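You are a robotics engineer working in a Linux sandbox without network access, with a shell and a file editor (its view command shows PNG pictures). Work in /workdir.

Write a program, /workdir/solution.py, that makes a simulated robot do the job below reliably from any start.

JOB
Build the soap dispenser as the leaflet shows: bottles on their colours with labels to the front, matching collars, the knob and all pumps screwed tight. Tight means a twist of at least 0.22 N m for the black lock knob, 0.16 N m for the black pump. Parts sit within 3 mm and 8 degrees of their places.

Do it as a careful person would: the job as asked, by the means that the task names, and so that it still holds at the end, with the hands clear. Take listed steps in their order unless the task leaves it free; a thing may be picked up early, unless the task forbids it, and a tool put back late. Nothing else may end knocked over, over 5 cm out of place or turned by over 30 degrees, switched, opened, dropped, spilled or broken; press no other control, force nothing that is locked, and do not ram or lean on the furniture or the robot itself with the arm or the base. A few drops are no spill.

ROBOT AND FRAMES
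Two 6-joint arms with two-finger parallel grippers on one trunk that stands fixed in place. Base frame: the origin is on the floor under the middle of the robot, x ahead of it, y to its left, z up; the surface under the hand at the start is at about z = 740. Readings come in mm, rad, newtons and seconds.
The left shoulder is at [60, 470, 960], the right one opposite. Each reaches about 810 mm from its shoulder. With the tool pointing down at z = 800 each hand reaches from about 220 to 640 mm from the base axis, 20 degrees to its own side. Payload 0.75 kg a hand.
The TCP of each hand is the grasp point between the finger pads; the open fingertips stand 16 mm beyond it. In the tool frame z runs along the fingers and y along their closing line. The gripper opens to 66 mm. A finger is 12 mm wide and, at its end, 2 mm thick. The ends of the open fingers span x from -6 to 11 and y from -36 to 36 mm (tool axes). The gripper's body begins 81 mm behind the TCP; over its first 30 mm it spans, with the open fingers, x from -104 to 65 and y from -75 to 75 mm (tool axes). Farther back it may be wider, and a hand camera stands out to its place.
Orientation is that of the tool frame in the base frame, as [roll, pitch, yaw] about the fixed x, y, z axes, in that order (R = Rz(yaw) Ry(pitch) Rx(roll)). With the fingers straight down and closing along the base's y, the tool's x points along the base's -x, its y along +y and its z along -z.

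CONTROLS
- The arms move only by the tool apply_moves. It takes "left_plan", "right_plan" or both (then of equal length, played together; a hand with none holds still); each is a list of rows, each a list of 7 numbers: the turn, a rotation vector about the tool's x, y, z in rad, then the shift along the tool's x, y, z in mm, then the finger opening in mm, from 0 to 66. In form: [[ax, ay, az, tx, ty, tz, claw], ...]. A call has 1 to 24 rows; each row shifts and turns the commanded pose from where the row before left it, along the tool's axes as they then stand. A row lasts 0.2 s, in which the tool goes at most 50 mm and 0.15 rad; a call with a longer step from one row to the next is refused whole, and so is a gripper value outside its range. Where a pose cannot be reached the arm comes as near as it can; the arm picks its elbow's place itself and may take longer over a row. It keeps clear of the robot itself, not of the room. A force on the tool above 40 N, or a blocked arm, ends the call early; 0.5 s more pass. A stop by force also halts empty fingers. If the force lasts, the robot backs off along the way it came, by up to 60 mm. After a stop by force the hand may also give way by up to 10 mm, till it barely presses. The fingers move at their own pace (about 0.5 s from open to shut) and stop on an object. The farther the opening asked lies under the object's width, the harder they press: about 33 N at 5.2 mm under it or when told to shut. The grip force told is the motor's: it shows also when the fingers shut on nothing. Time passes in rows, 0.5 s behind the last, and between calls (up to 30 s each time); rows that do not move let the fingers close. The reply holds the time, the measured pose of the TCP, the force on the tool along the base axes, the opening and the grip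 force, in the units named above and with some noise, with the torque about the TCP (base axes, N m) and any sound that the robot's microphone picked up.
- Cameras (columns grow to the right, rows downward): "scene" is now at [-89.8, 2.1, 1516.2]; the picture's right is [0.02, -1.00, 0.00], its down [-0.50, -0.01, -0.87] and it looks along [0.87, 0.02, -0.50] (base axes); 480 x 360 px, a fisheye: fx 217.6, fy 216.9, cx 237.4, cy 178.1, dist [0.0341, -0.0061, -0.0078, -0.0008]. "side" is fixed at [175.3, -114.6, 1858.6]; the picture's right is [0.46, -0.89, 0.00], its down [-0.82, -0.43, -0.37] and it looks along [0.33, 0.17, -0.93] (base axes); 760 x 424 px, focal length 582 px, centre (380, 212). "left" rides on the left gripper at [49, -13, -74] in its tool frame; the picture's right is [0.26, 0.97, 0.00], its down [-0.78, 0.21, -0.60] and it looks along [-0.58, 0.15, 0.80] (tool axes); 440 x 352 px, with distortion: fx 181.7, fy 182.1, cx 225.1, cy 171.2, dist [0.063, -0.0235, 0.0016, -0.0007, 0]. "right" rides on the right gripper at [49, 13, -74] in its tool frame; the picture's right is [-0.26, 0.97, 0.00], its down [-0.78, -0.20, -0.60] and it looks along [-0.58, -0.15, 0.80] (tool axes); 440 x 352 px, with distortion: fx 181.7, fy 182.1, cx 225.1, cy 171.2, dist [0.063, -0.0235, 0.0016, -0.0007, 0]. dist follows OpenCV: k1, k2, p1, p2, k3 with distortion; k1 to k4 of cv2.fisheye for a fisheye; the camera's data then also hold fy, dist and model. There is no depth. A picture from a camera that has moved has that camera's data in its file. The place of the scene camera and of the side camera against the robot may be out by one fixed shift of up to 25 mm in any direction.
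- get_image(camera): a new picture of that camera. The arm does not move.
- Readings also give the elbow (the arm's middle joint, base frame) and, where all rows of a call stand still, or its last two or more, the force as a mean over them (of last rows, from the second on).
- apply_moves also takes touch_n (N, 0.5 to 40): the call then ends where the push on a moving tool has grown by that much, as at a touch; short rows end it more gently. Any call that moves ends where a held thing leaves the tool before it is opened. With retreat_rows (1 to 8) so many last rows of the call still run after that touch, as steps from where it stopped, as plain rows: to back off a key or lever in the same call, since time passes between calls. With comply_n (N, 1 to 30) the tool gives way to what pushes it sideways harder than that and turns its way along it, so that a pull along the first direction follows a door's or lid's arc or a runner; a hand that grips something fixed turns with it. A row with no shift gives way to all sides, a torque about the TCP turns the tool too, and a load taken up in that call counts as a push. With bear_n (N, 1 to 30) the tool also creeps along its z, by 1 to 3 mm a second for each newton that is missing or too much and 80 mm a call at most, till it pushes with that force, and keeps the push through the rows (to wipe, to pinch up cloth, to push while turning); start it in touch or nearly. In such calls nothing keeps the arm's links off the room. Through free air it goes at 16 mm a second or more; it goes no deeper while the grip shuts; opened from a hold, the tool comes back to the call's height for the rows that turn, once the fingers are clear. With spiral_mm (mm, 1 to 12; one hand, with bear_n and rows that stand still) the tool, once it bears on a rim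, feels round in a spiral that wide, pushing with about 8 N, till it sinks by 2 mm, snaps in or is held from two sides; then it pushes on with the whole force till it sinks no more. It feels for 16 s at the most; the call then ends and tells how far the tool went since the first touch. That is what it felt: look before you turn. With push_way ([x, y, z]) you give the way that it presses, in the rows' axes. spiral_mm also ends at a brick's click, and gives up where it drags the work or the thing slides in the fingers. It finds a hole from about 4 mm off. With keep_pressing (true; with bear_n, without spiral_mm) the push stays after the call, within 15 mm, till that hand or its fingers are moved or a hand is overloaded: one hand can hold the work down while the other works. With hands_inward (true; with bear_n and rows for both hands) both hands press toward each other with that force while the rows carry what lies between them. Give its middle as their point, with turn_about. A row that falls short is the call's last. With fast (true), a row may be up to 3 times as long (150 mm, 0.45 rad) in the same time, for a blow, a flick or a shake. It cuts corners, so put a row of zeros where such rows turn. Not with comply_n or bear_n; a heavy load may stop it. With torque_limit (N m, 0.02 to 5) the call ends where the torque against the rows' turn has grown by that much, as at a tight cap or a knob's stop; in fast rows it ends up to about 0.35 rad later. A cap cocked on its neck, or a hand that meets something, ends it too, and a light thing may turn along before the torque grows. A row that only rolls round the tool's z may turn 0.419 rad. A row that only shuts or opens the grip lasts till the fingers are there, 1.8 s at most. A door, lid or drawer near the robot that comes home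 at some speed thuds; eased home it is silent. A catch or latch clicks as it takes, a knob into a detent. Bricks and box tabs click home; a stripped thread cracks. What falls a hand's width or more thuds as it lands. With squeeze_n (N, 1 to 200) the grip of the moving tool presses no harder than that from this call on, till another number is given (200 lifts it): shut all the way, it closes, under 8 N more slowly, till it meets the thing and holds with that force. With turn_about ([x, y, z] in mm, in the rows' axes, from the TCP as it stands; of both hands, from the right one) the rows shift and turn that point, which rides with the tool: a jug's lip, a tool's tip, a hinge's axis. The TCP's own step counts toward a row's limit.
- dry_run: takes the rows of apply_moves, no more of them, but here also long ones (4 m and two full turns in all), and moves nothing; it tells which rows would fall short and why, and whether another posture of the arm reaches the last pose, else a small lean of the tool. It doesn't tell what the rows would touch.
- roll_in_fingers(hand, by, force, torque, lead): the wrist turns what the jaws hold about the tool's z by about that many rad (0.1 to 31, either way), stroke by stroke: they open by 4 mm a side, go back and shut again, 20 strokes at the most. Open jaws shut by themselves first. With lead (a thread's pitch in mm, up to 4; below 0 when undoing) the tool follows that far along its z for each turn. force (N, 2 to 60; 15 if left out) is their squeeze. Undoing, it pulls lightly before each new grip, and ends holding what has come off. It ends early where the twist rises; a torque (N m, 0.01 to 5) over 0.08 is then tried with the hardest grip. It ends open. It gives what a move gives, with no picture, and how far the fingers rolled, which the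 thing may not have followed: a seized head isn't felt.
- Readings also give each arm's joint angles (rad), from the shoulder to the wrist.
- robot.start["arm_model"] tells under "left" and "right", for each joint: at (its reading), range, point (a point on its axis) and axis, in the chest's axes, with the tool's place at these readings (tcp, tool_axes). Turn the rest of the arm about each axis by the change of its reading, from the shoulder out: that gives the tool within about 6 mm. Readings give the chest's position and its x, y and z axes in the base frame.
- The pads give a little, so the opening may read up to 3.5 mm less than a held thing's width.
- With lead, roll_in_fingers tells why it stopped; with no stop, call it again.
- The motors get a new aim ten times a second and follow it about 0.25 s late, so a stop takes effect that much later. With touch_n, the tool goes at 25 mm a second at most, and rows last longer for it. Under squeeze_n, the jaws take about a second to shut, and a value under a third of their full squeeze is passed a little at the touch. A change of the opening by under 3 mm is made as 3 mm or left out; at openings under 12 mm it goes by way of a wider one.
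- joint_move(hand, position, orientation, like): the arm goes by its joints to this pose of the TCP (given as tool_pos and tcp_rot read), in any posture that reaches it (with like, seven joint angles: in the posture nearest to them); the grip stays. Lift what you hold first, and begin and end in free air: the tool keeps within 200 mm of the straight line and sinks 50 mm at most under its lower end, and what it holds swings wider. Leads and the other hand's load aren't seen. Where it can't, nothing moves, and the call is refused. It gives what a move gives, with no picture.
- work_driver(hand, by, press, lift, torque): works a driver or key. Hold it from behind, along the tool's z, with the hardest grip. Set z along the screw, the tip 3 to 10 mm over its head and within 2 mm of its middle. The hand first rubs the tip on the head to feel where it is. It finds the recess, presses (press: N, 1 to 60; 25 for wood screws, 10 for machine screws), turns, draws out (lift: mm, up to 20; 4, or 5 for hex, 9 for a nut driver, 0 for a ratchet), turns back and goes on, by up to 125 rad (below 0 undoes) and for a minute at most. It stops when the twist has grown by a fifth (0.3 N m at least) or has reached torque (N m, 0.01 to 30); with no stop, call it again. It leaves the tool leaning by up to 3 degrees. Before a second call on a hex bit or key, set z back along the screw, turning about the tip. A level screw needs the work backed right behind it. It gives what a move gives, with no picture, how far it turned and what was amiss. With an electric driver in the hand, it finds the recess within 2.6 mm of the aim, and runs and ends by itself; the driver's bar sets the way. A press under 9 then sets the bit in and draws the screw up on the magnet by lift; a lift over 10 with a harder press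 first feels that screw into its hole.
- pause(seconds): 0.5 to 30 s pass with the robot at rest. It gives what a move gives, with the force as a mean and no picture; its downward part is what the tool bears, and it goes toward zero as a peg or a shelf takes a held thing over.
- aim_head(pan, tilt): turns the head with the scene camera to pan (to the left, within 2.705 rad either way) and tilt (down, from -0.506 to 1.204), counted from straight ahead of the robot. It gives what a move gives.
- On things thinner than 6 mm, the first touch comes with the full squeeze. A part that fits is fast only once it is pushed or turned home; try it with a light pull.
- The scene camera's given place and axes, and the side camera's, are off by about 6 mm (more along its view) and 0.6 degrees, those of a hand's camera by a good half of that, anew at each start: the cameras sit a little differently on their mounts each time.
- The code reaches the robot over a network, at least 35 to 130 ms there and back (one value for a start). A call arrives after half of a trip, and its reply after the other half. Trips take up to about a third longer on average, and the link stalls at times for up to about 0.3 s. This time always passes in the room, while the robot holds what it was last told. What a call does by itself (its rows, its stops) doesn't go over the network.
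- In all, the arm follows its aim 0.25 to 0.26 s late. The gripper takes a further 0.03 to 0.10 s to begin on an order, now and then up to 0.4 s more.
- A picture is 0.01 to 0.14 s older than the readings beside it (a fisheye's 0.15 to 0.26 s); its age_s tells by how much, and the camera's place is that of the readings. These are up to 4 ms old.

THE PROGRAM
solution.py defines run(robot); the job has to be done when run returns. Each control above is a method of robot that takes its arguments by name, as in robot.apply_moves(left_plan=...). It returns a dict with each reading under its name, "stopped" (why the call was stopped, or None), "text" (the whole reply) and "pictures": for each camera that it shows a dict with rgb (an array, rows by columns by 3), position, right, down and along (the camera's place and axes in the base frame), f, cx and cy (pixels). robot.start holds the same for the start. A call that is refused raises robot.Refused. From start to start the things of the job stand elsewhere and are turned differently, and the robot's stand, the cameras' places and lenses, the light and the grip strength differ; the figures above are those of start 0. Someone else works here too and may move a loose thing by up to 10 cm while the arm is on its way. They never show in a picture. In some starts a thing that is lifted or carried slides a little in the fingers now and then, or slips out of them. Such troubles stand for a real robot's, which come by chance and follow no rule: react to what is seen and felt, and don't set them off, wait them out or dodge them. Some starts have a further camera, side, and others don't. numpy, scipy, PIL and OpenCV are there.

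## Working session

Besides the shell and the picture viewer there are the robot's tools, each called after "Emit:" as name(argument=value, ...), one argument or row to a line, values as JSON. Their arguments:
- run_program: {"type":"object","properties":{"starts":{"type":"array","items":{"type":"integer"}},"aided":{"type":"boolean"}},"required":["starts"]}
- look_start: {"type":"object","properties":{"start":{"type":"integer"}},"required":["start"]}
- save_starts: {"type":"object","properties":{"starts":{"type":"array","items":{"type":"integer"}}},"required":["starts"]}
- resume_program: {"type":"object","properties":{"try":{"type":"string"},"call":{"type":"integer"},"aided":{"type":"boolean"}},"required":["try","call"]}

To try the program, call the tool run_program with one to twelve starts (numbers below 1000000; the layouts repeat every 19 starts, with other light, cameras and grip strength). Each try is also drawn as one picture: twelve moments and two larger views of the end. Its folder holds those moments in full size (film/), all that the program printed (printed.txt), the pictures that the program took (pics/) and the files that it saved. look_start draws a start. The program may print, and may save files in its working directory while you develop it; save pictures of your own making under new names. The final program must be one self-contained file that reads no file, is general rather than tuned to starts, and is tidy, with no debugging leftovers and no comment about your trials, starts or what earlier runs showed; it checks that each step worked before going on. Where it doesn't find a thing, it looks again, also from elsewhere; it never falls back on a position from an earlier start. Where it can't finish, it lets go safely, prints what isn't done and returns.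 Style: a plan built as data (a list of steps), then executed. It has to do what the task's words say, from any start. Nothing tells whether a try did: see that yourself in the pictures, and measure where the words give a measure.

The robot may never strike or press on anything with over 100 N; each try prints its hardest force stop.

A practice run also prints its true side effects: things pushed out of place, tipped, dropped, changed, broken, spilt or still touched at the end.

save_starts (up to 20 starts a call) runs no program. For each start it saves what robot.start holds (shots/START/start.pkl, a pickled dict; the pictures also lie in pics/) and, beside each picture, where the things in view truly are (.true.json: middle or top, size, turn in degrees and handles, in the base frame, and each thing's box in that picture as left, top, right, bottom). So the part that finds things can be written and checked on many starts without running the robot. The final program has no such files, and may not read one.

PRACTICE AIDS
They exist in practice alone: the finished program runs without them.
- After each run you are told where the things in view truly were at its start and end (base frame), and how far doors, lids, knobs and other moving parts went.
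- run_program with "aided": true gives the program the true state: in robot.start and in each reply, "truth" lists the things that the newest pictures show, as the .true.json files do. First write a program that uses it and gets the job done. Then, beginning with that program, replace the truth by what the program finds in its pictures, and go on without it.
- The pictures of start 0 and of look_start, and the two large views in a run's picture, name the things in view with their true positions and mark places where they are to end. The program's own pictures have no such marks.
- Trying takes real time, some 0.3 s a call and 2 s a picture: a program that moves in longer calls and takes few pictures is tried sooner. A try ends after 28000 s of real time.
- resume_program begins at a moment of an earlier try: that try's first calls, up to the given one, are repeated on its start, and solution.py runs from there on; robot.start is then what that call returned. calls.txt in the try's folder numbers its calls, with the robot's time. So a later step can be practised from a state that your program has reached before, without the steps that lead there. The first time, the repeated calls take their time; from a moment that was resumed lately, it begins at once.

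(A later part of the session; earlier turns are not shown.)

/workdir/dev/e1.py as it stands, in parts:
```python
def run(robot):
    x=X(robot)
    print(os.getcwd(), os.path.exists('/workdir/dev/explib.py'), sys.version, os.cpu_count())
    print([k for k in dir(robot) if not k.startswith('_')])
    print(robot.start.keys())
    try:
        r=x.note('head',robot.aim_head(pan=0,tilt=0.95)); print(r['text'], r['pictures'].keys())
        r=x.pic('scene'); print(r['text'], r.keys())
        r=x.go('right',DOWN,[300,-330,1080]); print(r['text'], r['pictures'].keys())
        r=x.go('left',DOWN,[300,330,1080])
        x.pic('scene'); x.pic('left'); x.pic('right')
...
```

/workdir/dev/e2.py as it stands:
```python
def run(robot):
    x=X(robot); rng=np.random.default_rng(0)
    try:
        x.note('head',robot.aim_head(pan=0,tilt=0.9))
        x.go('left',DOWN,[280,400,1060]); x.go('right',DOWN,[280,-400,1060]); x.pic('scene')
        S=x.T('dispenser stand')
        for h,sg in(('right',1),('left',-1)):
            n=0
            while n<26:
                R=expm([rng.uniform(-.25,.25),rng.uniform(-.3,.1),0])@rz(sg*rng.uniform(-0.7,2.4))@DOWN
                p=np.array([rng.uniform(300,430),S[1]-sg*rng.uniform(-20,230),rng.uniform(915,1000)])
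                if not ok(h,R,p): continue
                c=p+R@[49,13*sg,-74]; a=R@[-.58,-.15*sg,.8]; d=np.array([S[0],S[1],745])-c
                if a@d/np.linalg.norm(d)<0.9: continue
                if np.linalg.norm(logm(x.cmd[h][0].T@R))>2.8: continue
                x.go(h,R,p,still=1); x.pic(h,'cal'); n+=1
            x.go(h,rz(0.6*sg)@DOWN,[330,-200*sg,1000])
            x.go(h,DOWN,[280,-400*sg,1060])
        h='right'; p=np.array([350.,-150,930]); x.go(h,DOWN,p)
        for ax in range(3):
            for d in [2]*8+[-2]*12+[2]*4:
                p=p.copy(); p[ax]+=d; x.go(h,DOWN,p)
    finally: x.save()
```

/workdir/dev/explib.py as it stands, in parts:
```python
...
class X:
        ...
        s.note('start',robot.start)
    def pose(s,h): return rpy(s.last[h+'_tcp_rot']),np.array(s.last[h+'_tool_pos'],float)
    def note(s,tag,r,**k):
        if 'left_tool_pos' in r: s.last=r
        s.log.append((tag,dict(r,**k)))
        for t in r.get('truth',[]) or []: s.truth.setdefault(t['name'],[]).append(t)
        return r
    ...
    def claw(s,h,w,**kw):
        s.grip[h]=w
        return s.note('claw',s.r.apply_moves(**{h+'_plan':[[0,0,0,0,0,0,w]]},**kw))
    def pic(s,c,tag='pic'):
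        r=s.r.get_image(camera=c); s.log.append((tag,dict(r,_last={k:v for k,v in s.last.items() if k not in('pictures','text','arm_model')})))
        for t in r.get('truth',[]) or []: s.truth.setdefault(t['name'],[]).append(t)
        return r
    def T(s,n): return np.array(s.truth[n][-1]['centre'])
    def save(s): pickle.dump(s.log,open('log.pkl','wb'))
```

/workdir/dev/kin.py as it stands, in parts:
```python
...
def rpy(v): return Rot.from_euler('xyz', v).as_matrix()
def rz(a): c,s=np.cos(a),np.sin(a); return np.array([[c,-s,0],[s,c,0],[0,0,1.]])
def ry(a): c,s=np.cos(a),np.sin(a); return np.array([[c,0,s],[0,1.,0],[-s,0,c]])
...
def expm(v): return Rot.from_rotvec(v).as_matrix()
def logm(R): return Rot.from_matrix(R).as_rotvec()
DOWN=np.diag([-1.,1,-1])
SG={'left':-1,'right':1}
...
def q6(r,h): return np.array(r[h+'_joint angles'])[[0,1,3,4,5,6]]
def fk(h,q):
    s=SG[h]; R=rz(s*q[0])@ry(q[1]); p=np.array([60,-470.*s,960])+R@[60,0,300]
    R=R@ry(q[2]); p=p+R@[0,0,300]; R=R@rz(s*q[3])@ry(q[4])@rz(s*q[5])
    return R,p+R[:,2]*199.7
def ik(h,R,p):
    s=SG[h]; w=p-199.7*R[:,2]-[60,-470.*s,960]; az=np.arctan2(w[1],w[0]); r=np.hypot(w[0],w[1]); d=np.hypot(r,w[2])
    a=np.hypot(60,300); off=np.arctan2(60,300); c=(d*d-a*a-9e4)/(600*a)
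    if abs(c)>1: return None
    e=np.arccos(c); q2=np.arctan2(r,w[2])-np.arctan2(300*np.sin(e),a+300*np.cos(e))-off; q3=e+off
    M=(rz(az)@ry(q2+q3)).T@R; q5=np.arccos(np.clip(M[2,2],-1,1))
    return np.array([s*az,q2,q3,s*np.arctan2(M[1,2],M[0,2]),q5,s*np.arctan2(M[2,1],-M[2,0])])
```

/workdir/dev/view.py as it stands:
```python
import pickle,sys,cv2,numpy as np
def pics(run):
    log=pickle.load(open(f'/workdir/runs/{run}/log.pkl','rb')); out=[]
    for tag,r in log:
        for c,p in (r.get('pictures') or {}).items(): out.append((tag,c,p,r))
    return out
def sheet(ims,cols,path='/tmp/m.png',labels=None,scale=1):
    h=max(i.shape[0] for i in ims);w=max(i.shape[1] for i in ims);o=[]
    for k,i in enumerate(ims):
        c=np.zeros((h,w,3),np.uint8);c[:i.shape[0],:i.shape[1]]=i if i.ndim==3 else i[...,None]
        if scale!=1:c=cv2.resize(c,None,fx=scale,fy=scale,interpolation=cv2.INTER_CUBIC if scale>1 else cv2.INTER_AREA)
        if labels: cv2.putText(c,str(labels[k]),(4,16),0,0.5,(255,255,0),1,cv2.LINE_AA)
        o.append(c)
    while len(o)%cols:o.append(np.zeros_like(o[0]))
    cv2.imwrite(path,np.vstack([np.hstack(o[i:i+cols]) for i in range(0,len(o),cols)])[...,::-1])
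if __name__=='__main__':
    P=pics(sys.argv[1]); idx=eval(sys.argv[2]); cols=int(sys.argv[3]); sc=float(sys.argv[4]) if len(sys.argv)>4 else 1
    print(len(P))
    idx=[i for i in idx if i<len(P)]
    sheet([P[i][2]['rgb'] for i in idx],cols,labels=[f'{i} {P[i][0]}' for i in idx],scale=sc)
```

View /tmp/m.png

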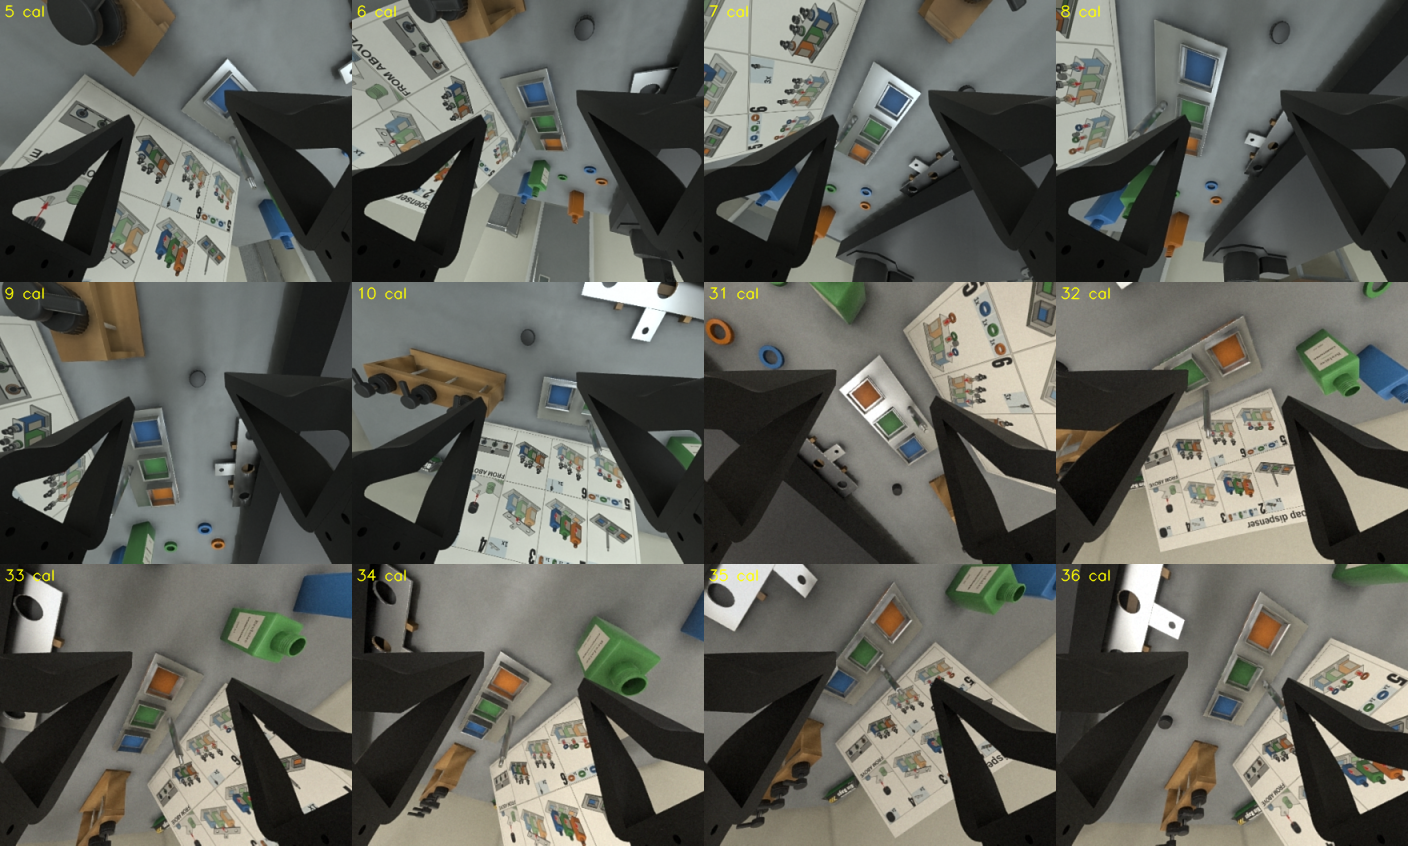

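```bash
cd /workdir; cat > dev/cam.py <<'E'
import numpy as np, cv2
def camR(p): return np.array([p['right'],p['down'],p['along']]).T
def orth(R):
    u,_,v=np.linalg.svd(R); return u@v
def proj(p,Xc):
    Xc=np.asarray(Xc,float); z=np.maximum(Xc[...,2],1e-3); x=Xc[...,0]/z; y=Xc[...,1]/z; d=p.get('dist'); fy=p.get('fy',p['f'])
    if d is not None and p.get('model')=='fisheye':
        r=np.hypot(x,y)+1e-12; t=np.arctan(r); k=t*(1+d[0]*t**2+d[1]*t**4+d[2]*t**6+d[3]*t**8)/r; x,y=x*k,y*k
    elif d is not None:
        r2=np.minimum(x*x+y*y,3.0); k=1+d[0]*r2+d[1]*r2**2+d[4]*r2**3
        x,y=x*k+2*d[2]*x*y+d[3]*(r2+2*x*x),y*k+d[2]*(r2+2*y*y)+2*d[3]*x*y
    return np.stack([x*p['f']+p['cx'],y*fy+p['cy']],-1)
def rays(p,uv):
    uv=np.asarray(uv,float).reshape(-1,1,2); K=np.array([[p['f'],0,p['cx']],[0,p.get('fy',p['f']),p['cy']],[0,0,1.]]); d=p.get('dist')
    if d is not None and p.get('model')=='fisheye': n=cv2.fisheye.undistortPoints(uv,K,np.array(d))
    else: n=cv2.undistortPointsIter(uv,K,None if d is None else np.array(d,float),None,None,(3,30,1e-8))
    n=np.c_[n.reshape(-1,2),np.ones(len(uv))]; return n/np.linalg.norm(n,axis=1,keepdims=True)
E
cat > dev/ba.py <<'E'
import sys; sys.path.insert(0,'/workdir/dev')
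from kin import *; from cam import *; from view import *
from scipy.optimize import least_squares
from scipy.sparse import lil_matrix
np.set_printoptions(precision=2,suppress=True,linewidth=200)
run=sys.argv[1]
P=[x for x in pics(run) if x[1] in SG and '_last' in x[3]]
truth={}
for t,c,p,r in pics(run):
    for th in r.get('truth',[]): truth[th['name']]=th
masks={}
for h in SG:
    ims=[p['rgb'].max(2) for t,c,p,r in P if c==h]
    if ims: masks[h]=255-cv2.dilate((np.percentile(ims,85,axis=0)<60).astype(np.uint8)*255,np.ones((9,9)))
sift=cv2.SIFT_create(contrastThreshold=0.02)
F=[]
for t,c,p,r in P:
    g=cv2.resize(cv2.cvtColor(p['rgb'],cv2.COLOR_RGB2GRAY),None,fx=2,fy=2,interpolation=cv2.INTER_CUBIC)
    k,d=sift.detectAndCompute(g,cv2.resize(masks[c],None,fx=2,fy=2)); uv=(np.array([a.pt for a in k])-0.25+0.5)/2-0.5
    F.append((uv,d,rays(p,uv)))
par={}
def find(a):
    while par.setdefault(a,a)!=a: a=par[a]
    return a
bf=cv2.BFMatcher()
for i in range(len(P)):
    for j in range(i):
        m=[a for a,b in bf.knnMatch(F[i][1],F[j][1],2) if a.distance<0.72*b.distance]
        if len(m)<15: continue
        a=F[i][2][[x.queryIdx for x in m]]; b=F[j][2][[x.trainIdx for x in m]]
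        H,inl=cv2.findHomography(a[:,:2]/a[:,2:],b[:,:2]/b[:,2:],cv2.RANSAC,0.006)
        if inl is None or inl.sum()<15: continue
        for x,o in zip(m,inl.ravel()):
            if o: par[find((i,x.queryIdx))]=find((j,x.trainIdx))
tr={}
for a in list(par): tr.setdefault(find(a),[]).append(a)
tr=[t for t in tr.values() if len(t)>=4 and len({a for a,b in t})==len(t)]
tr=sorted(tr,key=len)[::-1][:400]
R0=[orth(camR(p)) for t,c,p,r in P]; C0=np.array([p['position'] for t,c,p,r in P])
def tri(t):
    A=np.zeros((3,3));b=np.zeros(3)
    for i,k in t:
        d=R0[i]@F[i][2][k]; M=np.eye(3)-np.outer(d,d); A+=M;b+=M@C0[i]
    return np.linalg.solve(A,b)
X0=[tri(t) for t in tr]
obs=[(i,n,*F[i][0][k]) for n,t in enumerate(tr) for i,k in t]
# colour anchors
anch=[]
S=truth['dispenser stand']; Rs=rz(np.radians(S['yaw']))
for col,sx in(('orange',-1),('green',0),('blue',1)):
    anch.append((col,np.array(truth[col+' collar']['centre'])+[0,0,.5],True,20))
    anch.append((col,np.array([*S['centre'][:2],745])+Rs@[sx*75,-18,0],False,24))
fixed=[]
for col,X,fx,rad in anch:
    n=len(X0); X0.append(X)
    if fx: fixed.append((n,X))
    for i,(t,c,p,r) in enumerate(P):
        hsv=cv2.cvtColor(p['rgb'],cv2.COLOR_RGB2HSV); lo,hi={'orange':(5,20),'green':(40,75),'blue':(98,120)}[col]
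        m=((hsv[...,0]>=lo)&(hsv[...,0]<=hi)&(hsv[...,1]>(130 if col=='orange' else 90))&(hsv[...,2]>35)).astype(np.uint8)
        Xc=R0[i].T@(X-C0[i]); 
        if Xc[2]<50: continue
        u=proj(p,Xc); ex=rad*p['f']/Xc[2]
        cs,_=cv2.findContours(m,cv2.RETR_EXTERNAL,cv2.CHAIN_APPROX_NONE); best=None
        for k in cs:
            hull=cv2.convexHull(k); M=cv2.moments(hull)
            if M['m00']<0.8*ex*ex or M['m00']>5*ex*ex: continue
            e=np.array([M['m10'],M['m01']])/M['m00']; k=k.reshape(-1,2)
            if np.linalg.norm(e-u)<25 and masks[c][k[:,1],k[:,0]].min()>0 and k.min()>1 and k[:,0].max()<438 and k[:,1].max()<350:
                if best is None or np.linalg.norm(e-u)<np.linalg.norm(best-u): best=e
        if best is not None: obs+= [(i,n,*best)]*2
obs=np.array(obs); ci=obs[:,0].astype(int); pi=obs[:,1].astype(int); N=len(P); X0=np.array(X0); print(len(obs),len(X0))
p0=P[0][2]
def res(x):
    c=x[:6*N].reshape(N,6); X=x[6*N:].reshape(-1,3); R=Rot.from_rotvec(c[:,:3]/100).as_matrix()@np.array(R0)
    e=proj(p0,np.einsum('nji,nj->ni',R[ci],X[pi]-(C0+c[:,3:])[ci]))-obs[:,2:]
    return np.r_[e.ravel(),(c/[20,20,20,60,60,60]).ravel(),np.concatenate([(X[n]-Xf)*2 for n,Xf in fixed])]
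J=lil_matrix((2*len(obs)+6*N+3*len(fixed),6*N+X0.size),dtype=int)
for k in range(len(obs)):
    J[2*k:2*k+2,6*ci[k]:6*ci[k]+6]=1; J[2*k:2*k+2,6*N+3*pi[k]:6*N+3*pi[k]+3]=1
for k in range(6*N): J[2*len(obs)+k,k]=1
for k,(n,_) in enumerate(fixed):
    for a in range(3): J[2*len(obs)+6*N+3*k+a,6*N+3*n+a]=1
from scipy.optimize._numdiff import approx_derivative,group_columns
from scipy.sparse.linalg import spsolve
import scipy.sparse as sp
J=J.tocsr(); grp=group_columns(J); x=np.r_[np.zeros(6*N),X0.ravel()]
for it in range(40):
    r=res(x); Jm=approx_derivative(res,x,method='2-point',abs_step=1e-4,sparsity=(J,grp)); w=np.ones(len(r))
    e=np.linalg.norm(r[:2*len(obs)].reshape(-1,2),axis=1); w[:2*len(obs)]=np.repeat(1/(1+(e/max(0.7,20*0.75**it))**2),2)
    H=Jm.T@sp.diags(w)@Jm; x=x-spsolve((H+1e-5*sp.eye(len(x))).tocsc(),Jm.T@(w*r))
print('median',np.median(e)); c=x[:6*N].reshape(N,6); X=x[6*N:].reshape(-1,3); print(X[-6:],[Rs.T@(a-[*S['centre'][:2],740]) for a in X[-5::2]])
out=[]
for i,(t,h,p,r) in enumerate(P):
    R=expm(c[i,:3]/100)@R0[i]; C=C0[i]+c[i,3:]; n=((ci==i)&(e<1)).sum(); na=((ci==i)&(e<2)&(pi>=len(tr))).sum()//2
    out.append(dict(h=h,R=R,C=C,R0=R0[i],C0=C0[i],n=n,na=na,last=r['_last'],p=p))
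    l=r['_last']; Rt=rpy(l[h+'_tcp_rot']); tcp=C+R@R0[i].T@(l[h+'_tool_pos']-C0[i])
    print(i,h[0],n,na,'rot(base)',np.degrees(c[i,:3]/100),'rot(tool)',np.degrees(Rt.T@c[i,:3]/100),'dTCP',tcp-l[h+'_tool_pos'],'q',q6(l,h))
pickle.dump(out,open(f'/workdir/runs/{run}/ba.pkl','wb'))
E
time python3 dev/ba.py 003_start4
```

```text
6711 406
median 0.2381602844261694
[[ 232.76  296.01  744.56]
 [ 381.07   67.18  752.85]
 [ 377.02  306.92  744.36]
 [ 389.52  -17.63  751.71]
 [ 274.23  221.08  744.59]
 [ 397.1  -102.98  751.48]] [array([-87.12, -18.41,  12.85]), array([ -1.9 , -17.39,  11.71]), array([ 83.8 , -17.27,  11.48])]
0 r 179 0 rot(base) [-0.47 -2.21  2.85] rot(tool) [ 1.96 -0.74 -2.97] dTCP [-1.41  8.64 -0.4 ] q [ 0.62  0.35  1.58  0.05  1.18 -0.38]
1 r 105 5 rot(base) [-0.27 -2.25  3.07] rot(tool) [ 1.65 -0.65 -3.38] dTCP [-2.36  8.12  1.22] q [ 0.81 -0.11  2.07 -0.1   0.86 -0.69]
2 r 138 5 rot(base) [-0.44 -1.69  2.68] rot(tool) [ 0.98  1.14 -2.82] dTCP [-4.1   5.7   1.29] q [ 0.71  0.31  1.46 -0.04  1.22 -1.67]
3 r 56 3 rot(base) [-0.07 -1.66  2.41] rot(tool) [ 1.23  1.1  -2.42] dTCP [-3.96  7.13  3.71] q [ 0.83  0.33  1.5   0.04  1.34 -1.37]
4 r 51 5 rot(base) [ 0.49 -1.82  3.26] rot(tool) [ 2.47  0.06 -2.84] dTCP [-0.91  7.74 -1.88] q [ 0.82  0.25  1.74 -0.11  1.33 -0.89]
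5 r 215 1 rot(base) [ 0.04 -1.96  2.57] rot(tool) [ 1.12 -2.03 -2.26] dTCP [ 3.33  7.55 -1.39] q [ 0.9   0.27  1.44 -0.02  1.6   0.47]
6 r 174 1 rot(base) [-0.03 -2.29  2.37] rot(tool) [ 1.92 -1.39 -2.29] dTCP [ 0.7   7.74 -1.75] q [ 0.8   0.3   1.36  0.04  1.56 -0.05]
7 r 98 5 rot(base) [-0.35 -2.01  2.4 ] rot(tool) [ 1.45  0.18 -2.79] dTCP [-2.48  7.85  2.23] q [ 0.81  0.21  1.6   0.08  1.11 -0.86]
8 r 80 6 rot(base) [ 0.2  -1.36  2.35] rot(tool) [ 1.53  0.81 -2.09] dTCP [-3.13  7.15  2.01] q [ 0.81  0.66  1.   -0.05  1.66 -1.24]
9 r 166 3 rot(base) [-0.3  -2.27  2.21] rot(tool) [ 0.73 -1.85 -2.48] dTCP [ 2.29  5.98 -0.16] q [0.79 0.39 1.28 0.16 1.42 0.65]
10 r 99 4 rot(base) [ 0.31 -1.72  3.11] rot(tool) [ 2.12 -1.15 -2.63] dTCP [-0.    9.97 -0.44] q [ 0.94  0.3   1.69 -0.14  1.35 -0.21]
11 r 64 3 rot(base) [ 0.12 -1.89  3.19] rot(tool) [ 1.45  0.5  -3.37] dTCP [-3.4   5.96  0.67] q [ 0.81  0.03  2.04  0.03  0.92 -1.39]
12 r 68 5 rot(base) [-0.16 -1.36  2.37] rot(tool) [ 1.23  0.91 -2.27] dTCP [-4.27  8.1   4.32] q [ 0.97  0.57  1.16 -0.15  1.41 -1.3 ]
13 r 153 1 rot(base) [-0.55 -2.59  2.97] rot(tool) [ 1.62 -0.88 -3.53] dTCP [-1.46  8.16 -0.34] q [ 0.64  0.11  1.92  0.13  0.86 -0.45]
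14 r 90 5 rot(base) [ 0.28 -2.04  3.02] rot(tool) [ 1.65 -0.45 -3.23] dTCP [-3.84  7.27  3.09] q [ 1.03  0.15  1.78 -0.12  0.89 -0.89]
15 r 62 5 rot(base) [ 0.28 -1.83  1.98] rot(tool) [ 1.84  0.15 -1.99] dTCP [-2.    8.02  2.39] q [ 0.94  0.52  1.05  0.07  1.62 -0.77]
16 r 137 4 rot(base) [-0.54 -2.43  2.49] rot(tool) [ 2.02  0.26 -2.87] dTCP [-2.94  6.49 -1.93] q [ 0.5   0.25  1.55  0.19  1.3  -0.92]
17 r 101 2 rot(base) [ 0.16 -1.92  2.01] rot(tool) [ 1.74 -1.03 -1.93] dTCP [-0.6   8.9   1.17] q [ 0.92  0.73  0.78  0.02  1.71 -0.13]
18 r 171 1 rot(base) [-0.31 -2.45  2.94] rot(tool) [ 0.62 -1.58 -3.44] dTCP [1.92 6.56 0.49] q [0.79 0.11 1.91 0.16 0.92 0.41]
19 r 96 4 rot(base) [-0.37 -2.19  2.98] rot(tool) [ 1.3   0.86 -3.38] dTCP [-4.78  5.58 -0.87] q [ 0.58  0.15  1.86  0.13  0.94 -1.62]
20 r 107 6 rot(base) [-0.03 -1.47  2.99] rot(tool) [ 2.16  0.2  -2.53] dTCP [-4.15  9.34  1.59] q [ 0.96  0.45  1.42 -0.35  1.31 -0.94]
21 r 113 4 rot(base) [-0.08 -1.93  2.61] rot(tool) [ 1.71 -0.46 -2.73] dTCP [-1.82  8.86  2.42] q [ 0.89  0.25  1.54 -0.09  1.2  -0.59]
22 r 71 5 rot(base) [-0.12 -1.42  2.68] rot(tool) [ 1.68  0.71 -2.42] dTCP [-1.29  8.05  1.19] q [ 0.75  0.29  1.5  -0.05  1.51 -1.02]
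23 r 181 1 rot(base) [-0.45 -2.58  2.89] rot(tool) [ 1.67 -0.86 -3.41] dTCP [ 0.11  7.01 -1.37] q [ 0.6   0.13  1.91  0.26  1.   -0.34]
24 r 63 6 rot(base) [ 0.03 -2.12  2.89] rot(tool) [ 1.74  0.39 -3.12] dTCP [-2.16  6.46 -0.12] q [ 0.72  0.14  1.83  0.11  1.12 -1.1 ]
25 r 121 3 rot(base) [ 0.2  -1.66  3.03] rot(tool) [ 1.22 -1.52 -2.86] dTCP [-0.06  9.71  3.16] q [ 1.03  0.37  1.56 -0.16  1.21  0.11]
26 l 106 4 rot(base) [ 2.27 -3.01 -3.94] rot(tool) [-1.44  3.82  3.62] dTCP [-5.54 -8.45 -3.24] q [ 0.88  0.7   0.79 -0.21  1.71 -1.47]
27 l 202 1 rot(base) [ 1.86 -3.25 -5.11] rot(tool) [-2.19 -2.82  5.24] dTCP [ 3.63 -9.25  0.5 ] q [ 1.11  0.35  1.51 -0.27  1.23  0.68]
28 l 185 3 rot(base) [ 1.88 -3.17 -5.36] rot(tool) [-4.03 -0.6   5.07] dTCP [  3.61 -10.59  -2.81] q [ 1.    0.29  1.62 -0.19  1.28 -0.07]
29 l 173 2 rot(base) [ 2.29 -3.52 -5.25] rot(tool) [-3.68  0.85  5.56] dTCP [ 1.2  -7.81 -4.63] q [ 0.68  0.24  1.75  0.16  1.11 -0.43]
30 l 161 2 rot(base) [ 1.52 -3.12 -3.67] rot(tool) [-3.51 -1.86  3.12] dTCP [ 1.22 -7.79 -1.97] q [ 1.2   0.78  0.64 -0.3   1.85  0.24]
31 l 134 3 rot(base) [ 1.44 -3.19 -4.17] rot(tool) [-3.92 -0.22  3.76] dTCP [ 0.75 -9.41 -3.85] q [ 1.1   0.67  0.93 -0.1   1.64 -0.09]
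32 l 114 0 rot(base) [ 2.44 -4.01 -4.57] rot(tool) [-3.29  1.4   5.49] dTCP [ -3.96 -10.39  -2.11] q [ 0.88  0.59  1.19 -0.03  1.14 -0.63]
33 l 78 2 rot(base) [ 1.74 -3.03 -4.92] rot(tool) [-2.    2.72  4.99] dTCP [ -4.05 -10.9   -0.16] q [ 1.09  0.4   1.44 -0.23  1.26 -1.16]
34 l 99 2 rot(base) [ 2.41 -3.03 -4.84] rot(tool) [-4.08  1.89  4.26] dTCP [-0.6  -9.28 -3.85] q [ 0.75  0.51  1.28 -0.13  1.47 -0.67]
35 l 84 3 rot(base) [ 2.88 -3.82 -4.81] rot(tool) [-0.68  3.91  5.5 ] dTCP [-6.17 -7.74 -2.96] q [ 0.63  0.17  1.7   0.1   1.13 -1.68]
36 l 52 4 rot(base) [ 2.13 -2.77 -4.24] rot(tool) [-3.35  2.75  3.37] dTCP [-2.25 -9.21 -4.33] q [ 0.83  0.69  0.92 -0.14  1.74 -0.89]
37 l 85 3 rot(base) [ 2.   -3.56 -4.96] rot(tool) [-3.56  1.5   5.13] dTCP [ -1.63 -12.05  -2.23] q [ 1.03  0.3   1.54 -0.2   1.23 -0.63]
38 l 87 3 rot(base) [ 2.05 -3.41 -4.5 ] rot(tool) [-3.85  1.73  4.27] dTCP [ -1.69 -10.38  -3.71] q [ 0.95  0.56  1.16 -0.12  1.46 -0.61]
39 l 81 2 rot(base) [ 2.35 -4.1  -4.89] rot(tool) [-3.7   1.82  5.41] dTCP [-0.7  -8.59 -5.72] q [ 0.74  0.03  1.85  0.08  1.17 -0.74]
40 l 190 2 rot(base) [ 1.65 -3.52 -4.2 ] rot(tool) [-3.86 -1.18  4.06] dTCP [ 1.31 -7.19 -5.47] q [0.96 0.74 0.87 0.01 1.57 0.15]
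41 l 111 3 rot(base) [ 1.81 -3.27 -4.49] rot(tool) [-4.06  1.33  3.99] dTCP [-0.31 -9.61 -4.57] q [ 0.92  0.49  1.22 -0.04  1.55 -0.48]
42 l 63 2 rot(base) [ 2.06 -3.91 -4.22] rot(tool) [-2.93  2.35  4.83] dTCP [-4.5  -9.94 -3.44] q [ 0.95  0.66  1.03  0.04  1.3  -0.8 ]
43 l 202 1 rot(base) [ 2.18 -3.64 -4.67] rot(tool) [-3.8  -0.49  5.02] dTCP [ 2.2  -9.13 -3.09] q [ 0.89  0.29  1.5  -0.01  1.27 -0.04]
44 l 160 2 rot(base) [ 2.12 -3.5  -4.45] rot(tool) [-3.93  0.13  4.59] dTCP [ -0.34 -10.07  -2.84] q [ 0.98  0.59  1.1  -0.14  1.4  -0.23]
45 l 167 3 rot(base) [ 1.99 -3.48 -4.33] rot(tool) [-4.02  0.3   4.31] dTCP [ 1.4  -9.53 -3.91] q [ 0.93  0.39  1.26 -0.07  1.49 -0.27]
46 l 106 3 rot(base) [ 1.94 -3.59 -3.23] rot(tool) [-3.1   2.69  3.2 ] dTCP [-4.97 -9.83 -4.72] q [ 0.98  0.81  0.53 -0.11  1.8  -0.92]
47 l 175 3 rot(base) [ 1.55 -3.66 -4.36] rot(tool) [-3.78 -1.17  4.37] dTCP [ 2.09 -8.02 -5.04] q [1.01 0.56 1.11 0.02 1.47 0.16]
48 l 42 1 rot(base) [ 2.9  -2.62 -4.98] rot(tool) [-0.4   3.99  4.9 ] dTCP [-4.77 -9.44  1.1 ] q [ 0.79  0.4   1.47 -0.16  1.3  -1.56]
49 l 217 1 rot(base) [ 2.33 -3.63 -4.18] rot(tool) [-3.89  0.45  4.55] dTCP [-0.36 -8.85 -4.33] q [ 0.81  0.59  1.06  0.06  1.4  -0.26]
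50 l 130 2 rot(base) [ 2.38 -3.63 -5.42] rot(tool) [-3.34  0.34  6.08] dTCP [  0.99 -11.61  -0.96] q [ 0.86  0.09  1.9  -0.12  0.95 -0.39]
51 l 165 1 rot(base) [ 2.31 -3.7  -5.74] rot(tool) [-2.47 -0.99  6.7 ] dTCP [  1.6  -11.61   0.21] q [ 0.91  0.08  2.01 -0.15  0.75  0.05]
real	0m54.521s
user	1m19.522s
sys	0m1.568s
```

```bash
cd /workdir; cat > dev/fitkin.py <<'E'
import sys; sys.path.insert(0,'/workdir/dev')
from kin import *; import pickle
from scipy.optimize import least_squares
np.set_printoptions(precision=2,suppress=True,linewidth=200)
D=pickle.load(open(f'/workdir/runs/{sys.argv[1]}/ba.pkl','rb'))
def chain(h,q):
    s=SG[h]; o=[np.array([60,-470.*s,960])]*2; R1=rz(s*q[0]); R2=R1@ry(q[1]); e=o[0]+R2@[60,0,300]; R3=R2@ry(q[2]); w=e+R3@[0,0,300]; R4=R3@rz(s*q[3]); R5=R4@ry(q[4]); R6=R5@rz(s*q[5])
    return np.array(o+[e,e,w,w]),np.array([s*R1[:,2],R1[:,1],R2[:,1],s*R3[:,2],R4[:,1],s*R5[:,2]]),R6,w+199.7*R6[:,2]
def grav(h,q):
    o,a,R,t=chain(h,q); ms=[(1,1.2,(o[1]+o[2])/2),(2,1.0,(o[2]+o[4])/2),(5,0.9,o[4]+R@[-8,0,80])]
    return np.array([sum(m*9.81e-3*a[j]@np.cross(c-o[j],[0,0,-1]) for k,m,c in ms if k>=j) for j in range(6)])
for h in SG:
    d=[x for x in D if x['h']==h and x['n']>50]
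    for x in d:
        l=x['last']; x['Rt']=rpy(l[h+'_tcp_rot']); x['pt']=np.array(l[h+'_tool_pos']); x['q']=ik(h,x['Rt'],x['pt']); x['g']=grav(h,x['q'])
        x['dq']=x['q']-ik(h,*l['_cmd'][1:]) if '_cmd' in l else np.zeros(6)
    def res(v,use):
        o=[]
        for x in d:
            q=x['q']+v[:6]/57.3+use[0]*v[12:18]*x['g']/57.3+use[2]*v[24:30]*x['q']/57.3; R,p=fk(h,q)
            Rc=R@expm(v[6:9]/57.3)@x['Rt'].T@x['R0']; C=p+R@(x['Rt'].T@(x['C0']-x['pt'])+v[9:12])
            if use[1]: G=expm(v[18:21]/57.3); Rc=G@Rc; C=G@(C-[400,0,740])+[400,0,740]+v[21:24]
            o.append(np.r_[57.3*logm(Rc@x['R'].T)*4,C-x['C']])
        return np.r_[np.ravel(o),v[:6]/3,v[6:9]/.4,v[9:12]/3,v[12:18]/1,v[18:21]/.3,v[21:24]/1,v[24:30]/1]
    for use in([0,0,0],[0,1,0],[1,1,0],[1,1,1]):
        s=least_squares(res,np.zeros(30),args=(use,)); e=s.fun[:6*len(d)].reshape(-1,6)
        print(h,use,'rms deg',e[:,:3].std(0)/4,'mm',e[:,3:].std(0)); print('   off',s.x[:6],'cam',s.x[6:12],'g',s.x[12:18],'G',s.x[18:24],'sc',s.x[24:])
E
python3 dev/fitkin.py 003_start4
```

```text
left [0, 0, 0] rms deg [0.12 0.27 0.08] mm [0.89 1.13 0.97]
   off [ 1.89 -0.12  0.34 -3.76 -0.91 -1.99] cam [-0.24  0.19  0.05 -6.34 -0.48  3.74] g [0. 0. 0. 0. 0. 0.] G [0. 0. 0. 0. 0. 0.] sc [0. 0. 0. 0. 0. 0.]
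left [0, 1, 0] rms deg [0.06 0.2  0.08] mm [0.73 0.7  0.86]
   off [ 1.57  0.03 -0.07 -3.44 -0.78 -2.82] cam [-0.08  0.15  0.06 -5.96  0.78  4.31] g [ 0.  0. -0. -0.  0.  0.] G [ 0.23 -0.37  0.44 -1.07  0.62 -0.4 ] sc [0. 0. 0. 0. 0. 0.]
left [1, 1, 0] rms deg [0.06 0.18 0.08] mm [0.67 0.7  0.84]
   off [ 1.6  -0.35 -1.64 -3.5  -0.74 -2.79] cam [-0.08  0.14  0.05 -6.04  0.82  4.78] g [-0.    0.02  0.42  0.43  0.14  0.08] G [ 0.19 -0.35  0.46 -0.69  0.08 -0.51] sc [0. 0. 0. 0. 0. 0.]
left [1, 1, 1] rms deg [0.08 0.17 0.06] mm [0.61 0.56 0.79]
   off [ 1.99  0.52  0.15 -3.55 -0.83 -2.78] cam [-0.07  0.15  0.06 -5.72  0.7   3.07] g [ 0.   -0.08  0.24  0.28  0.12  0.06] G [ 0.2  -0.32  0.46 -0.55 -0.13 -0.44] sc [-0.41  0.06 -0.54 -0.25 -0.22 -0.12]
right [0, 0, 0] rms deg [0.13 0.21 0.14] mm [1.1  0.67 1.62]
   off [ 1.12 -0.26  0.24 -1.67 -1.12 -1.09] cam [ 0.02 -0.29 -0.05 -3.34  1.54  0.41] g [0. 0. 0. 0. 0. 0.] G [0. 0. 0. 0. 0. 0.] sc [0. 0. 0. 0. 0. 0.]
right [0, 1, 0] rms deg [0.13 0.22 0.11] mm [0.66 0.61 1.29]
   off [ 1.21 -0.52  0.42 -2.   -1.03 -1.46] cam [ 0.07 -0.29 -0.06 -3.    1.5  -0.02] g [ 0. -0.  0.  0.  0. -0.] G [ 0.25  0.29 -0.54  0.78  2.09 -1.07] sc [0. 0. 0. 0. 0. 0.]
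right [1, 1, 0] rms deg [0.14 0.21 0.12] mm [0.66 0.61 1.27]
   off [ 1.19 -0.22 -0.21 -1.96 -1.12 -1.48] cam [ 0.07 -0.3  -0.06 -3.    1.46 -0.2 ] g [-0.   -0.03  0.17  0.31 -0.27 -0.15] G [ 0.21  0.28 -0.54  0.62  1.86 -0.82] sc [0. 0. 0. 0. 0. 0.]
right [1, 1, 1] rms deg [0.13 0.2  0.09] mm [0.58 0.62 1.23]
   off [ 1.59  0.56  0.53 -1.99 -2.47 -1.51] cam [ 0.03 -0.32 -0.06 -2.81  1.57 -1.98] g [ 0.   -0.11 -0.01  0.11  0.81 -0.08] G [ 0.2   0.27 -0.54  0.2   1.3  -0.43] sc [-0.49  0.25 -0.03 -0.11  0.77 -0.07]
```

```bash
cd /workdir; cat > dev/e3.py <<'E'
OFF={'left':np.radians([1.89,-0.12,0.34,-3.76,-0.91,-1.99]),'right':np.radians([1.12,-0.26,0.24,-1.67,-1.12,-1.09])}
def run(robot):
    x=X(robot)
    def go(h,R,p,tag=None):
        q=ik(h,R,np.array(p,float))
        if q is None: print('no',h,p); return
        R2,p2=fk(h,q-OFF[h]); r=x.go(h,R2,p2,verbose=False,still=1)
        if r and tag: x.pic(h,tag)
    try:
        x.go('left',DOWN,[280,400,1060],verbose=False); x.go('right',DOWN,[280,-400,1060],verbose=False); x.note('head',robot.aim_head(pan=0,tilt=0.9)); x.pic('scene')
        h='right'
        for R,p in [(DOWN,[400,-348,960]),(DOWN,[411,-348,915]),(DOWN,[370,-348,920]),(DOWN,[335,-348,900]),(DOWN,[335,-348,860]),(ry(-.3)@DOWN,[350,-348,870]),(ry(-.3)@DOWN,[350,-348,830]),(ry(-.3)@DOWN,[350,-348,930]),
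                    (rz(1.57)@DOWN,[411,-380,950]),(rz(1.57)@DOWN,[411,-490,930]),(rz(1.57)@DOWN,[411,-490,880]),(rz(1.57)@DOWN,[411,-490,960]),(rz(-1.2)@DOWN,[411,-260,960]),(rz(-1.4)@DOWN,[411,-200,930]),(rz(-1.4)@DOWN,[411,-200,880]),(rz(-1.4)@DOWN,[411,-200,960])]: go(h,R,p,'pump')
        for R,p in [(DOWN,[300,-201,900]),(DOWN,[300,-201,800]),(DOWN,[300,-201,772]),(DOWN,[275,-201,775]),(DOWN,[300,-201,900])]: go(h,R,p,'knob')
        for R,p in [(rz(.5)@DOWN,[300,-80,930]),(rz(1.57)@DOWN,[230,-60,930]),(rz(1.57)@DOWN,[230,-60,860]),(rz(2.2)@DOWN,[245,-30,850]),(rz(2.2)@DOWN,[245,-30,930])]: go(h,R,p,'plate')
        for R,p in [(rz(.9)@DOWN,[400,-50,930]),(rz(.9)@DOWN,[425,-35,895]),(rz(1.5)@DOWN,[430,-50,890]),(rz(.3)@DOWN,[400,-20,880]),(rz(.3)@DOWN,[385,-20,820]),(rz(1.5)@DOWN,[385,-70,810]),(rz(1.5)@DOWN,[385,-100,810]),(rz(.3)@DOWN,[385,-100,810]),(rz(.3)@DOWN,[385,-100,930])]: go(h,R,p,'post')
        go(h,rz(1.2)@DOWN,[330,-20,950]); h='left'
        go(h,rz(-.6)@DOWN,[330,200,1000]); go(h,rz(-1.57)@DOWN,[330,130,930],'finger'); x.claw('right',0); x.pic('left','finger'); x.pic('right','claw0'); x.claw('right',30); x.pic('right','claw30'); x.claw('right',66)
        go('right',rz(.1)@DOWN,[330,-60,950]); x.pic('left','finger'); go('right',DOWN,[280,-400,1060])
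        for R,p in [(DOWN,[430,218,950]),(DOWN,[448,218,895]),(DOWN,[400,218,900]),(DOWN,[380,218,860]),(DOWN,[370,218,820]),(DOWN,[370,218,900]),(rz(-.8)@DOWN,[400,270,900])]: go(h,R,p,'bottle')
        for R,p in [(DOWN,[274,221,900]),(DOWN,[274,221,790]),(DOWN,[274,221,765]),(DOWN,[274,221,900])]: go(h,R,p,'collar')
        for w in (30,0): x.claw(h,w); x.pic(h,'claw%d'%w)
    finally: x.save()
E
cat dev/kin.py dev/explib.py dev/e3.py > solution.py
```

```text
(no output)
```

Emit:
run_program(
  starts=[4],
  aided=true,
)

```text
start 4: the program ran to its end; ended at 101 s after 113 calls; force stops 0; side effects: none; picture: runs/004_start4/film.png
truly, at the start (base frame, mm): dispenser stand middle [407.0, -18.0, 804.0], turned -85.0 degrees; orange shampoo bottle middle [326.0, 457.0, 803.0], turned -117.0 degrees; green conditioner bottle middle [448.0, 218.0, 803.0], turned -73.0 degrees; blue shower gel bottle middle [528.0, 333.0, 803.0], turned 129.0 degrees; lock plate middle [212.0, -8.0, 756.0], turned -87.0 degrees; orange collar middle [233.0, 296.0, 744.0], turned -79.0 degrees; green collar middle [377.0, 307.0, 744.0], turned -64.0 degrees; blue collar middle [274.0, 221.0, 744.0], turned -116.0 degrees; black lock knob middle [300.0, -201.0, 749.0], turned -97.0 degrees; black pump middle [411.0, -274.0, 823.0], turned -100.0 degrees; black pump middle [411.0, -348.0, 823.0], turned -84.0 degrees; black pump middle [411.0, -421.0, 823.0], turned -76.0 degrees; oak plate rest middle [190.0, -9.0, 747.0], turned -87.0 degrees; leaflet middle [619.0, -77.0, 873.0], turned -87.0 degrees; oak pump rack middle [420.0, -347.0, 794.0], turned -90.0 degrees
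truly, at the end (base frame, mm): dispenser stand middle [407.0, -18.0, 804.0], turned -85.0 degrees; orange shampoo bottle middle [326.0, 457.0, 803.0], turned -117.0 degrees; green conditioner bottle middle [448.0, 218.0, 803.0], turned -73.0 degrees; blue shower gel bottle middle [528.0, 333.0, 803.0], turned 129.0 degrees; lock plate middle [212.0, -8.0, 756.0], turned -87.0 degrees; orange collar middle [233.0, 296.0, 744.0], turned -79.0 degrees; green collar middle [377.0, 307.0, 744.0], turned -64.0 degrees; blue collar middle [274.0, 221.0, 744.0], turned -116.0 degrees; black lock knob middle [300.0, -201.0, 749.0], turned -97.0 degrees; black pump middle [411.0, -274.0, 823.0], turned -100.0 degrees; black pump middle [411.0, -348.0, 823.0], turned -84.0 degrees; black pump middle [411.0, -421.0, 823.0], turned -76.0 degrees; oak plate rest middle [190.0, -9.0, 747.0], turned -87.0 degrees; oak pump rack middle [420.0, -347.0, 794.0], turned -90.0 degrees
STOP stopped in row 9 (left hand): the arm was blocked (hand on the other arm); the commanded pose is now the measured one ["left joints allow a turn about the tool's z of: [2.443, -3.491]", 'stopped in row 9 (left hand): the arm was blocked (hand on the other arm); the commanded pose is now the measured one']
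```

```bash
cd /workdir; cat runs/004_start4/printed.txt | cut -c1-100; python3 - <<'E'
import sys; sys.path.insert(0,'/workdir/dev')
from view import *
P=pics('004_start4'); print([(i,p[0]) for i,p in enumerate(P)])
g=lambda im:(255*(im/255.)**0.6).astype(np.uint8)
idx=[5,6,7,8,9,10,11,13,14,15,18,19]
sheet([g(P[i][2]['rgb']) for i in idx],4,labels=idx)
E
```

```text
STOP stopped in row 9 (left hand): the arm was blocked (hand on the other arm); the commanded pose i
[(0, 'start'), (1, 'start'), (2, 'start'), (3, 'start'), (4, 'pic'), (5, 'pump'), (6, 'pump'), (7, 'pump'), (8, 'pump'), (9, 'pump'), (10, 'pump'), (11, 'pump'), (12, 'pump'), (13, 'pump'), (14, 'pump'), (15, 'pump'), (16, 'pump'), (17, 'pump'), (18, 'pump'), (19, 'pump'), (20, 'pump'), (21, 'knob'), (22, 'knob'), (23, 'knob'), (24, 'knob'), (25, 'knob'), (26, 'plate'), (27, 'plate'), (28, 'plate'), (29, 'plate'), (30, 'plate'), (31, 'post'), (32, 'post'), (33, 'post'), (34, 'post'), (35, 'post'), (36, 'post'), (37, 'post'), (38, 'post'), (39, 'post'), (40, 'finger'), (41, 'finger'), (42, 'claw0'), (43, 'claw30'), (44, 'finger'), (45, 'bottle'), (46, 'bottle'), (47, 'bottle'), (48, 'bottle'), (49, 'bottle'), (50, 'bottle'), (51, 'bottle'), (52, 'collar'), (53, 'collar'), (54, 'collar'), (55, 'collar'), (56, 'claw30'), (57, 'claw0')]
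```

View /tmp/m.png

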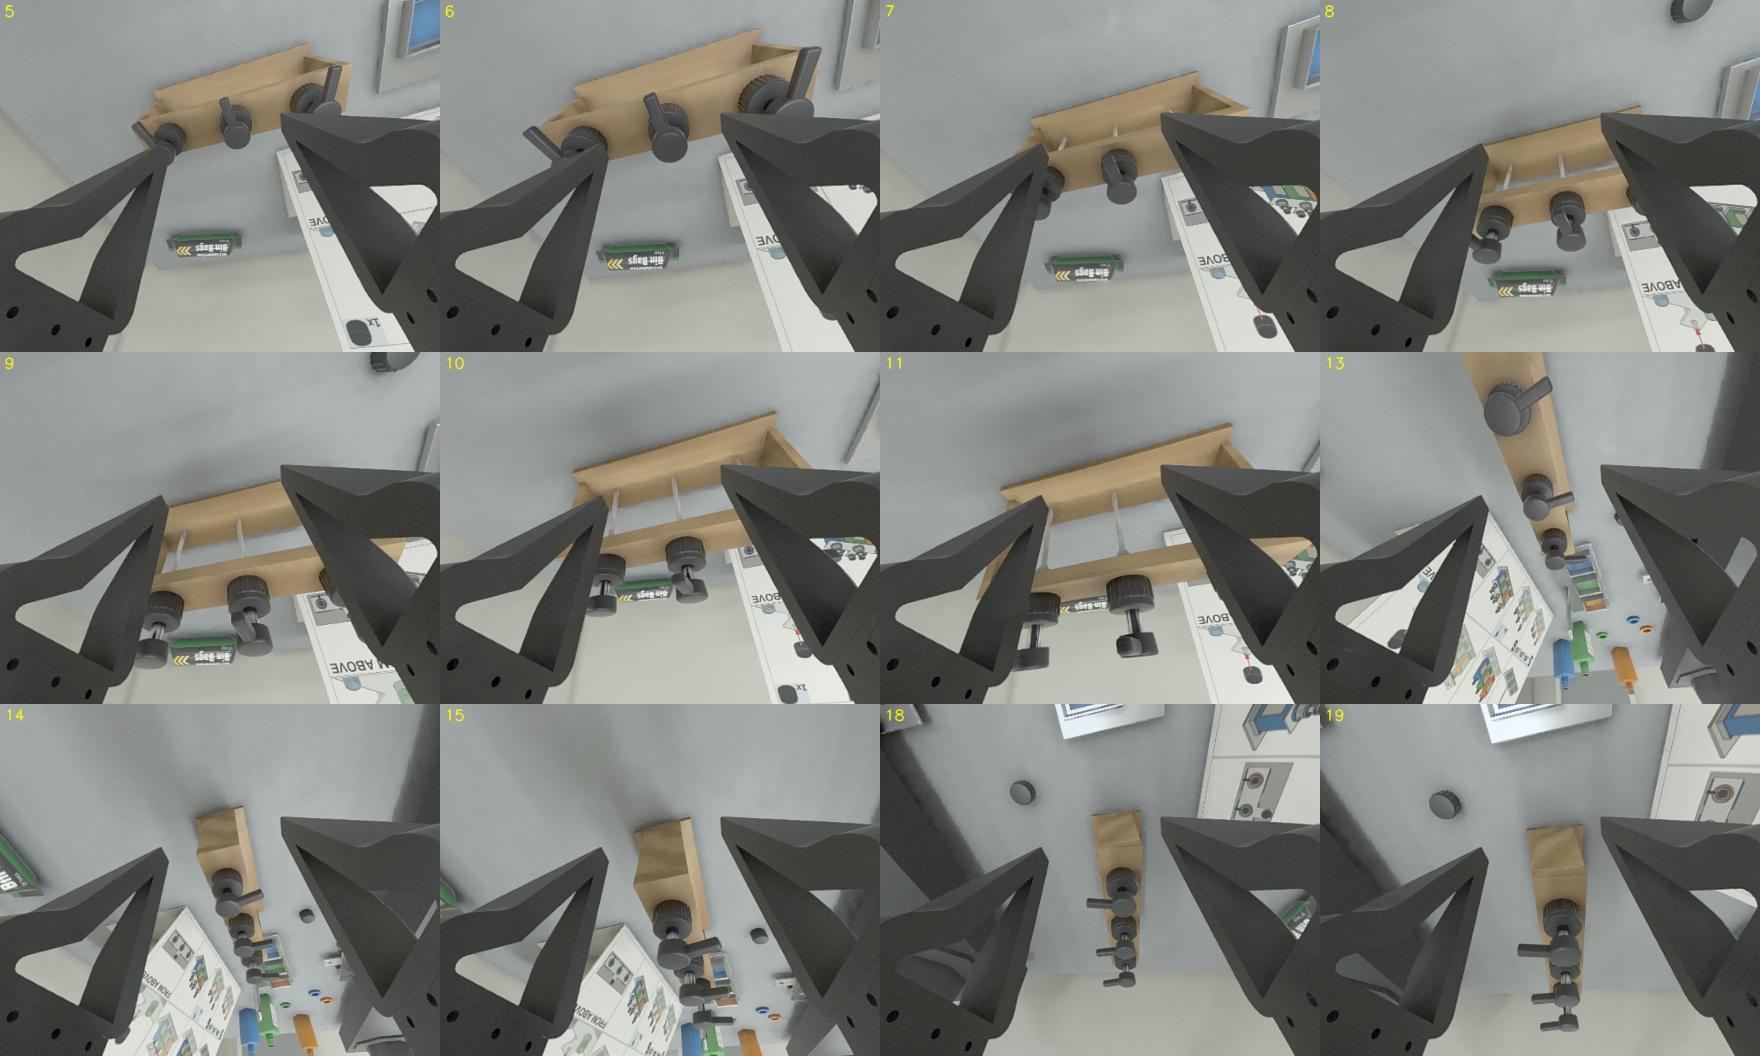

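```bash
cd /workdir; python3 - <<'E'
import sys; sys.path.insert(0,'/workdir/dev')
from view import *
P=pics('004_start4')
g=lambda im:(255*(im/255.)**0.7).astype(np.uint8)
idx=[23,28,29,32,33,35,36,40,44,46,48,57]
sheet([g(P[i][2]['rgb']) for i in idx],4,labels=idx)
E
```

```text
(no output)
```

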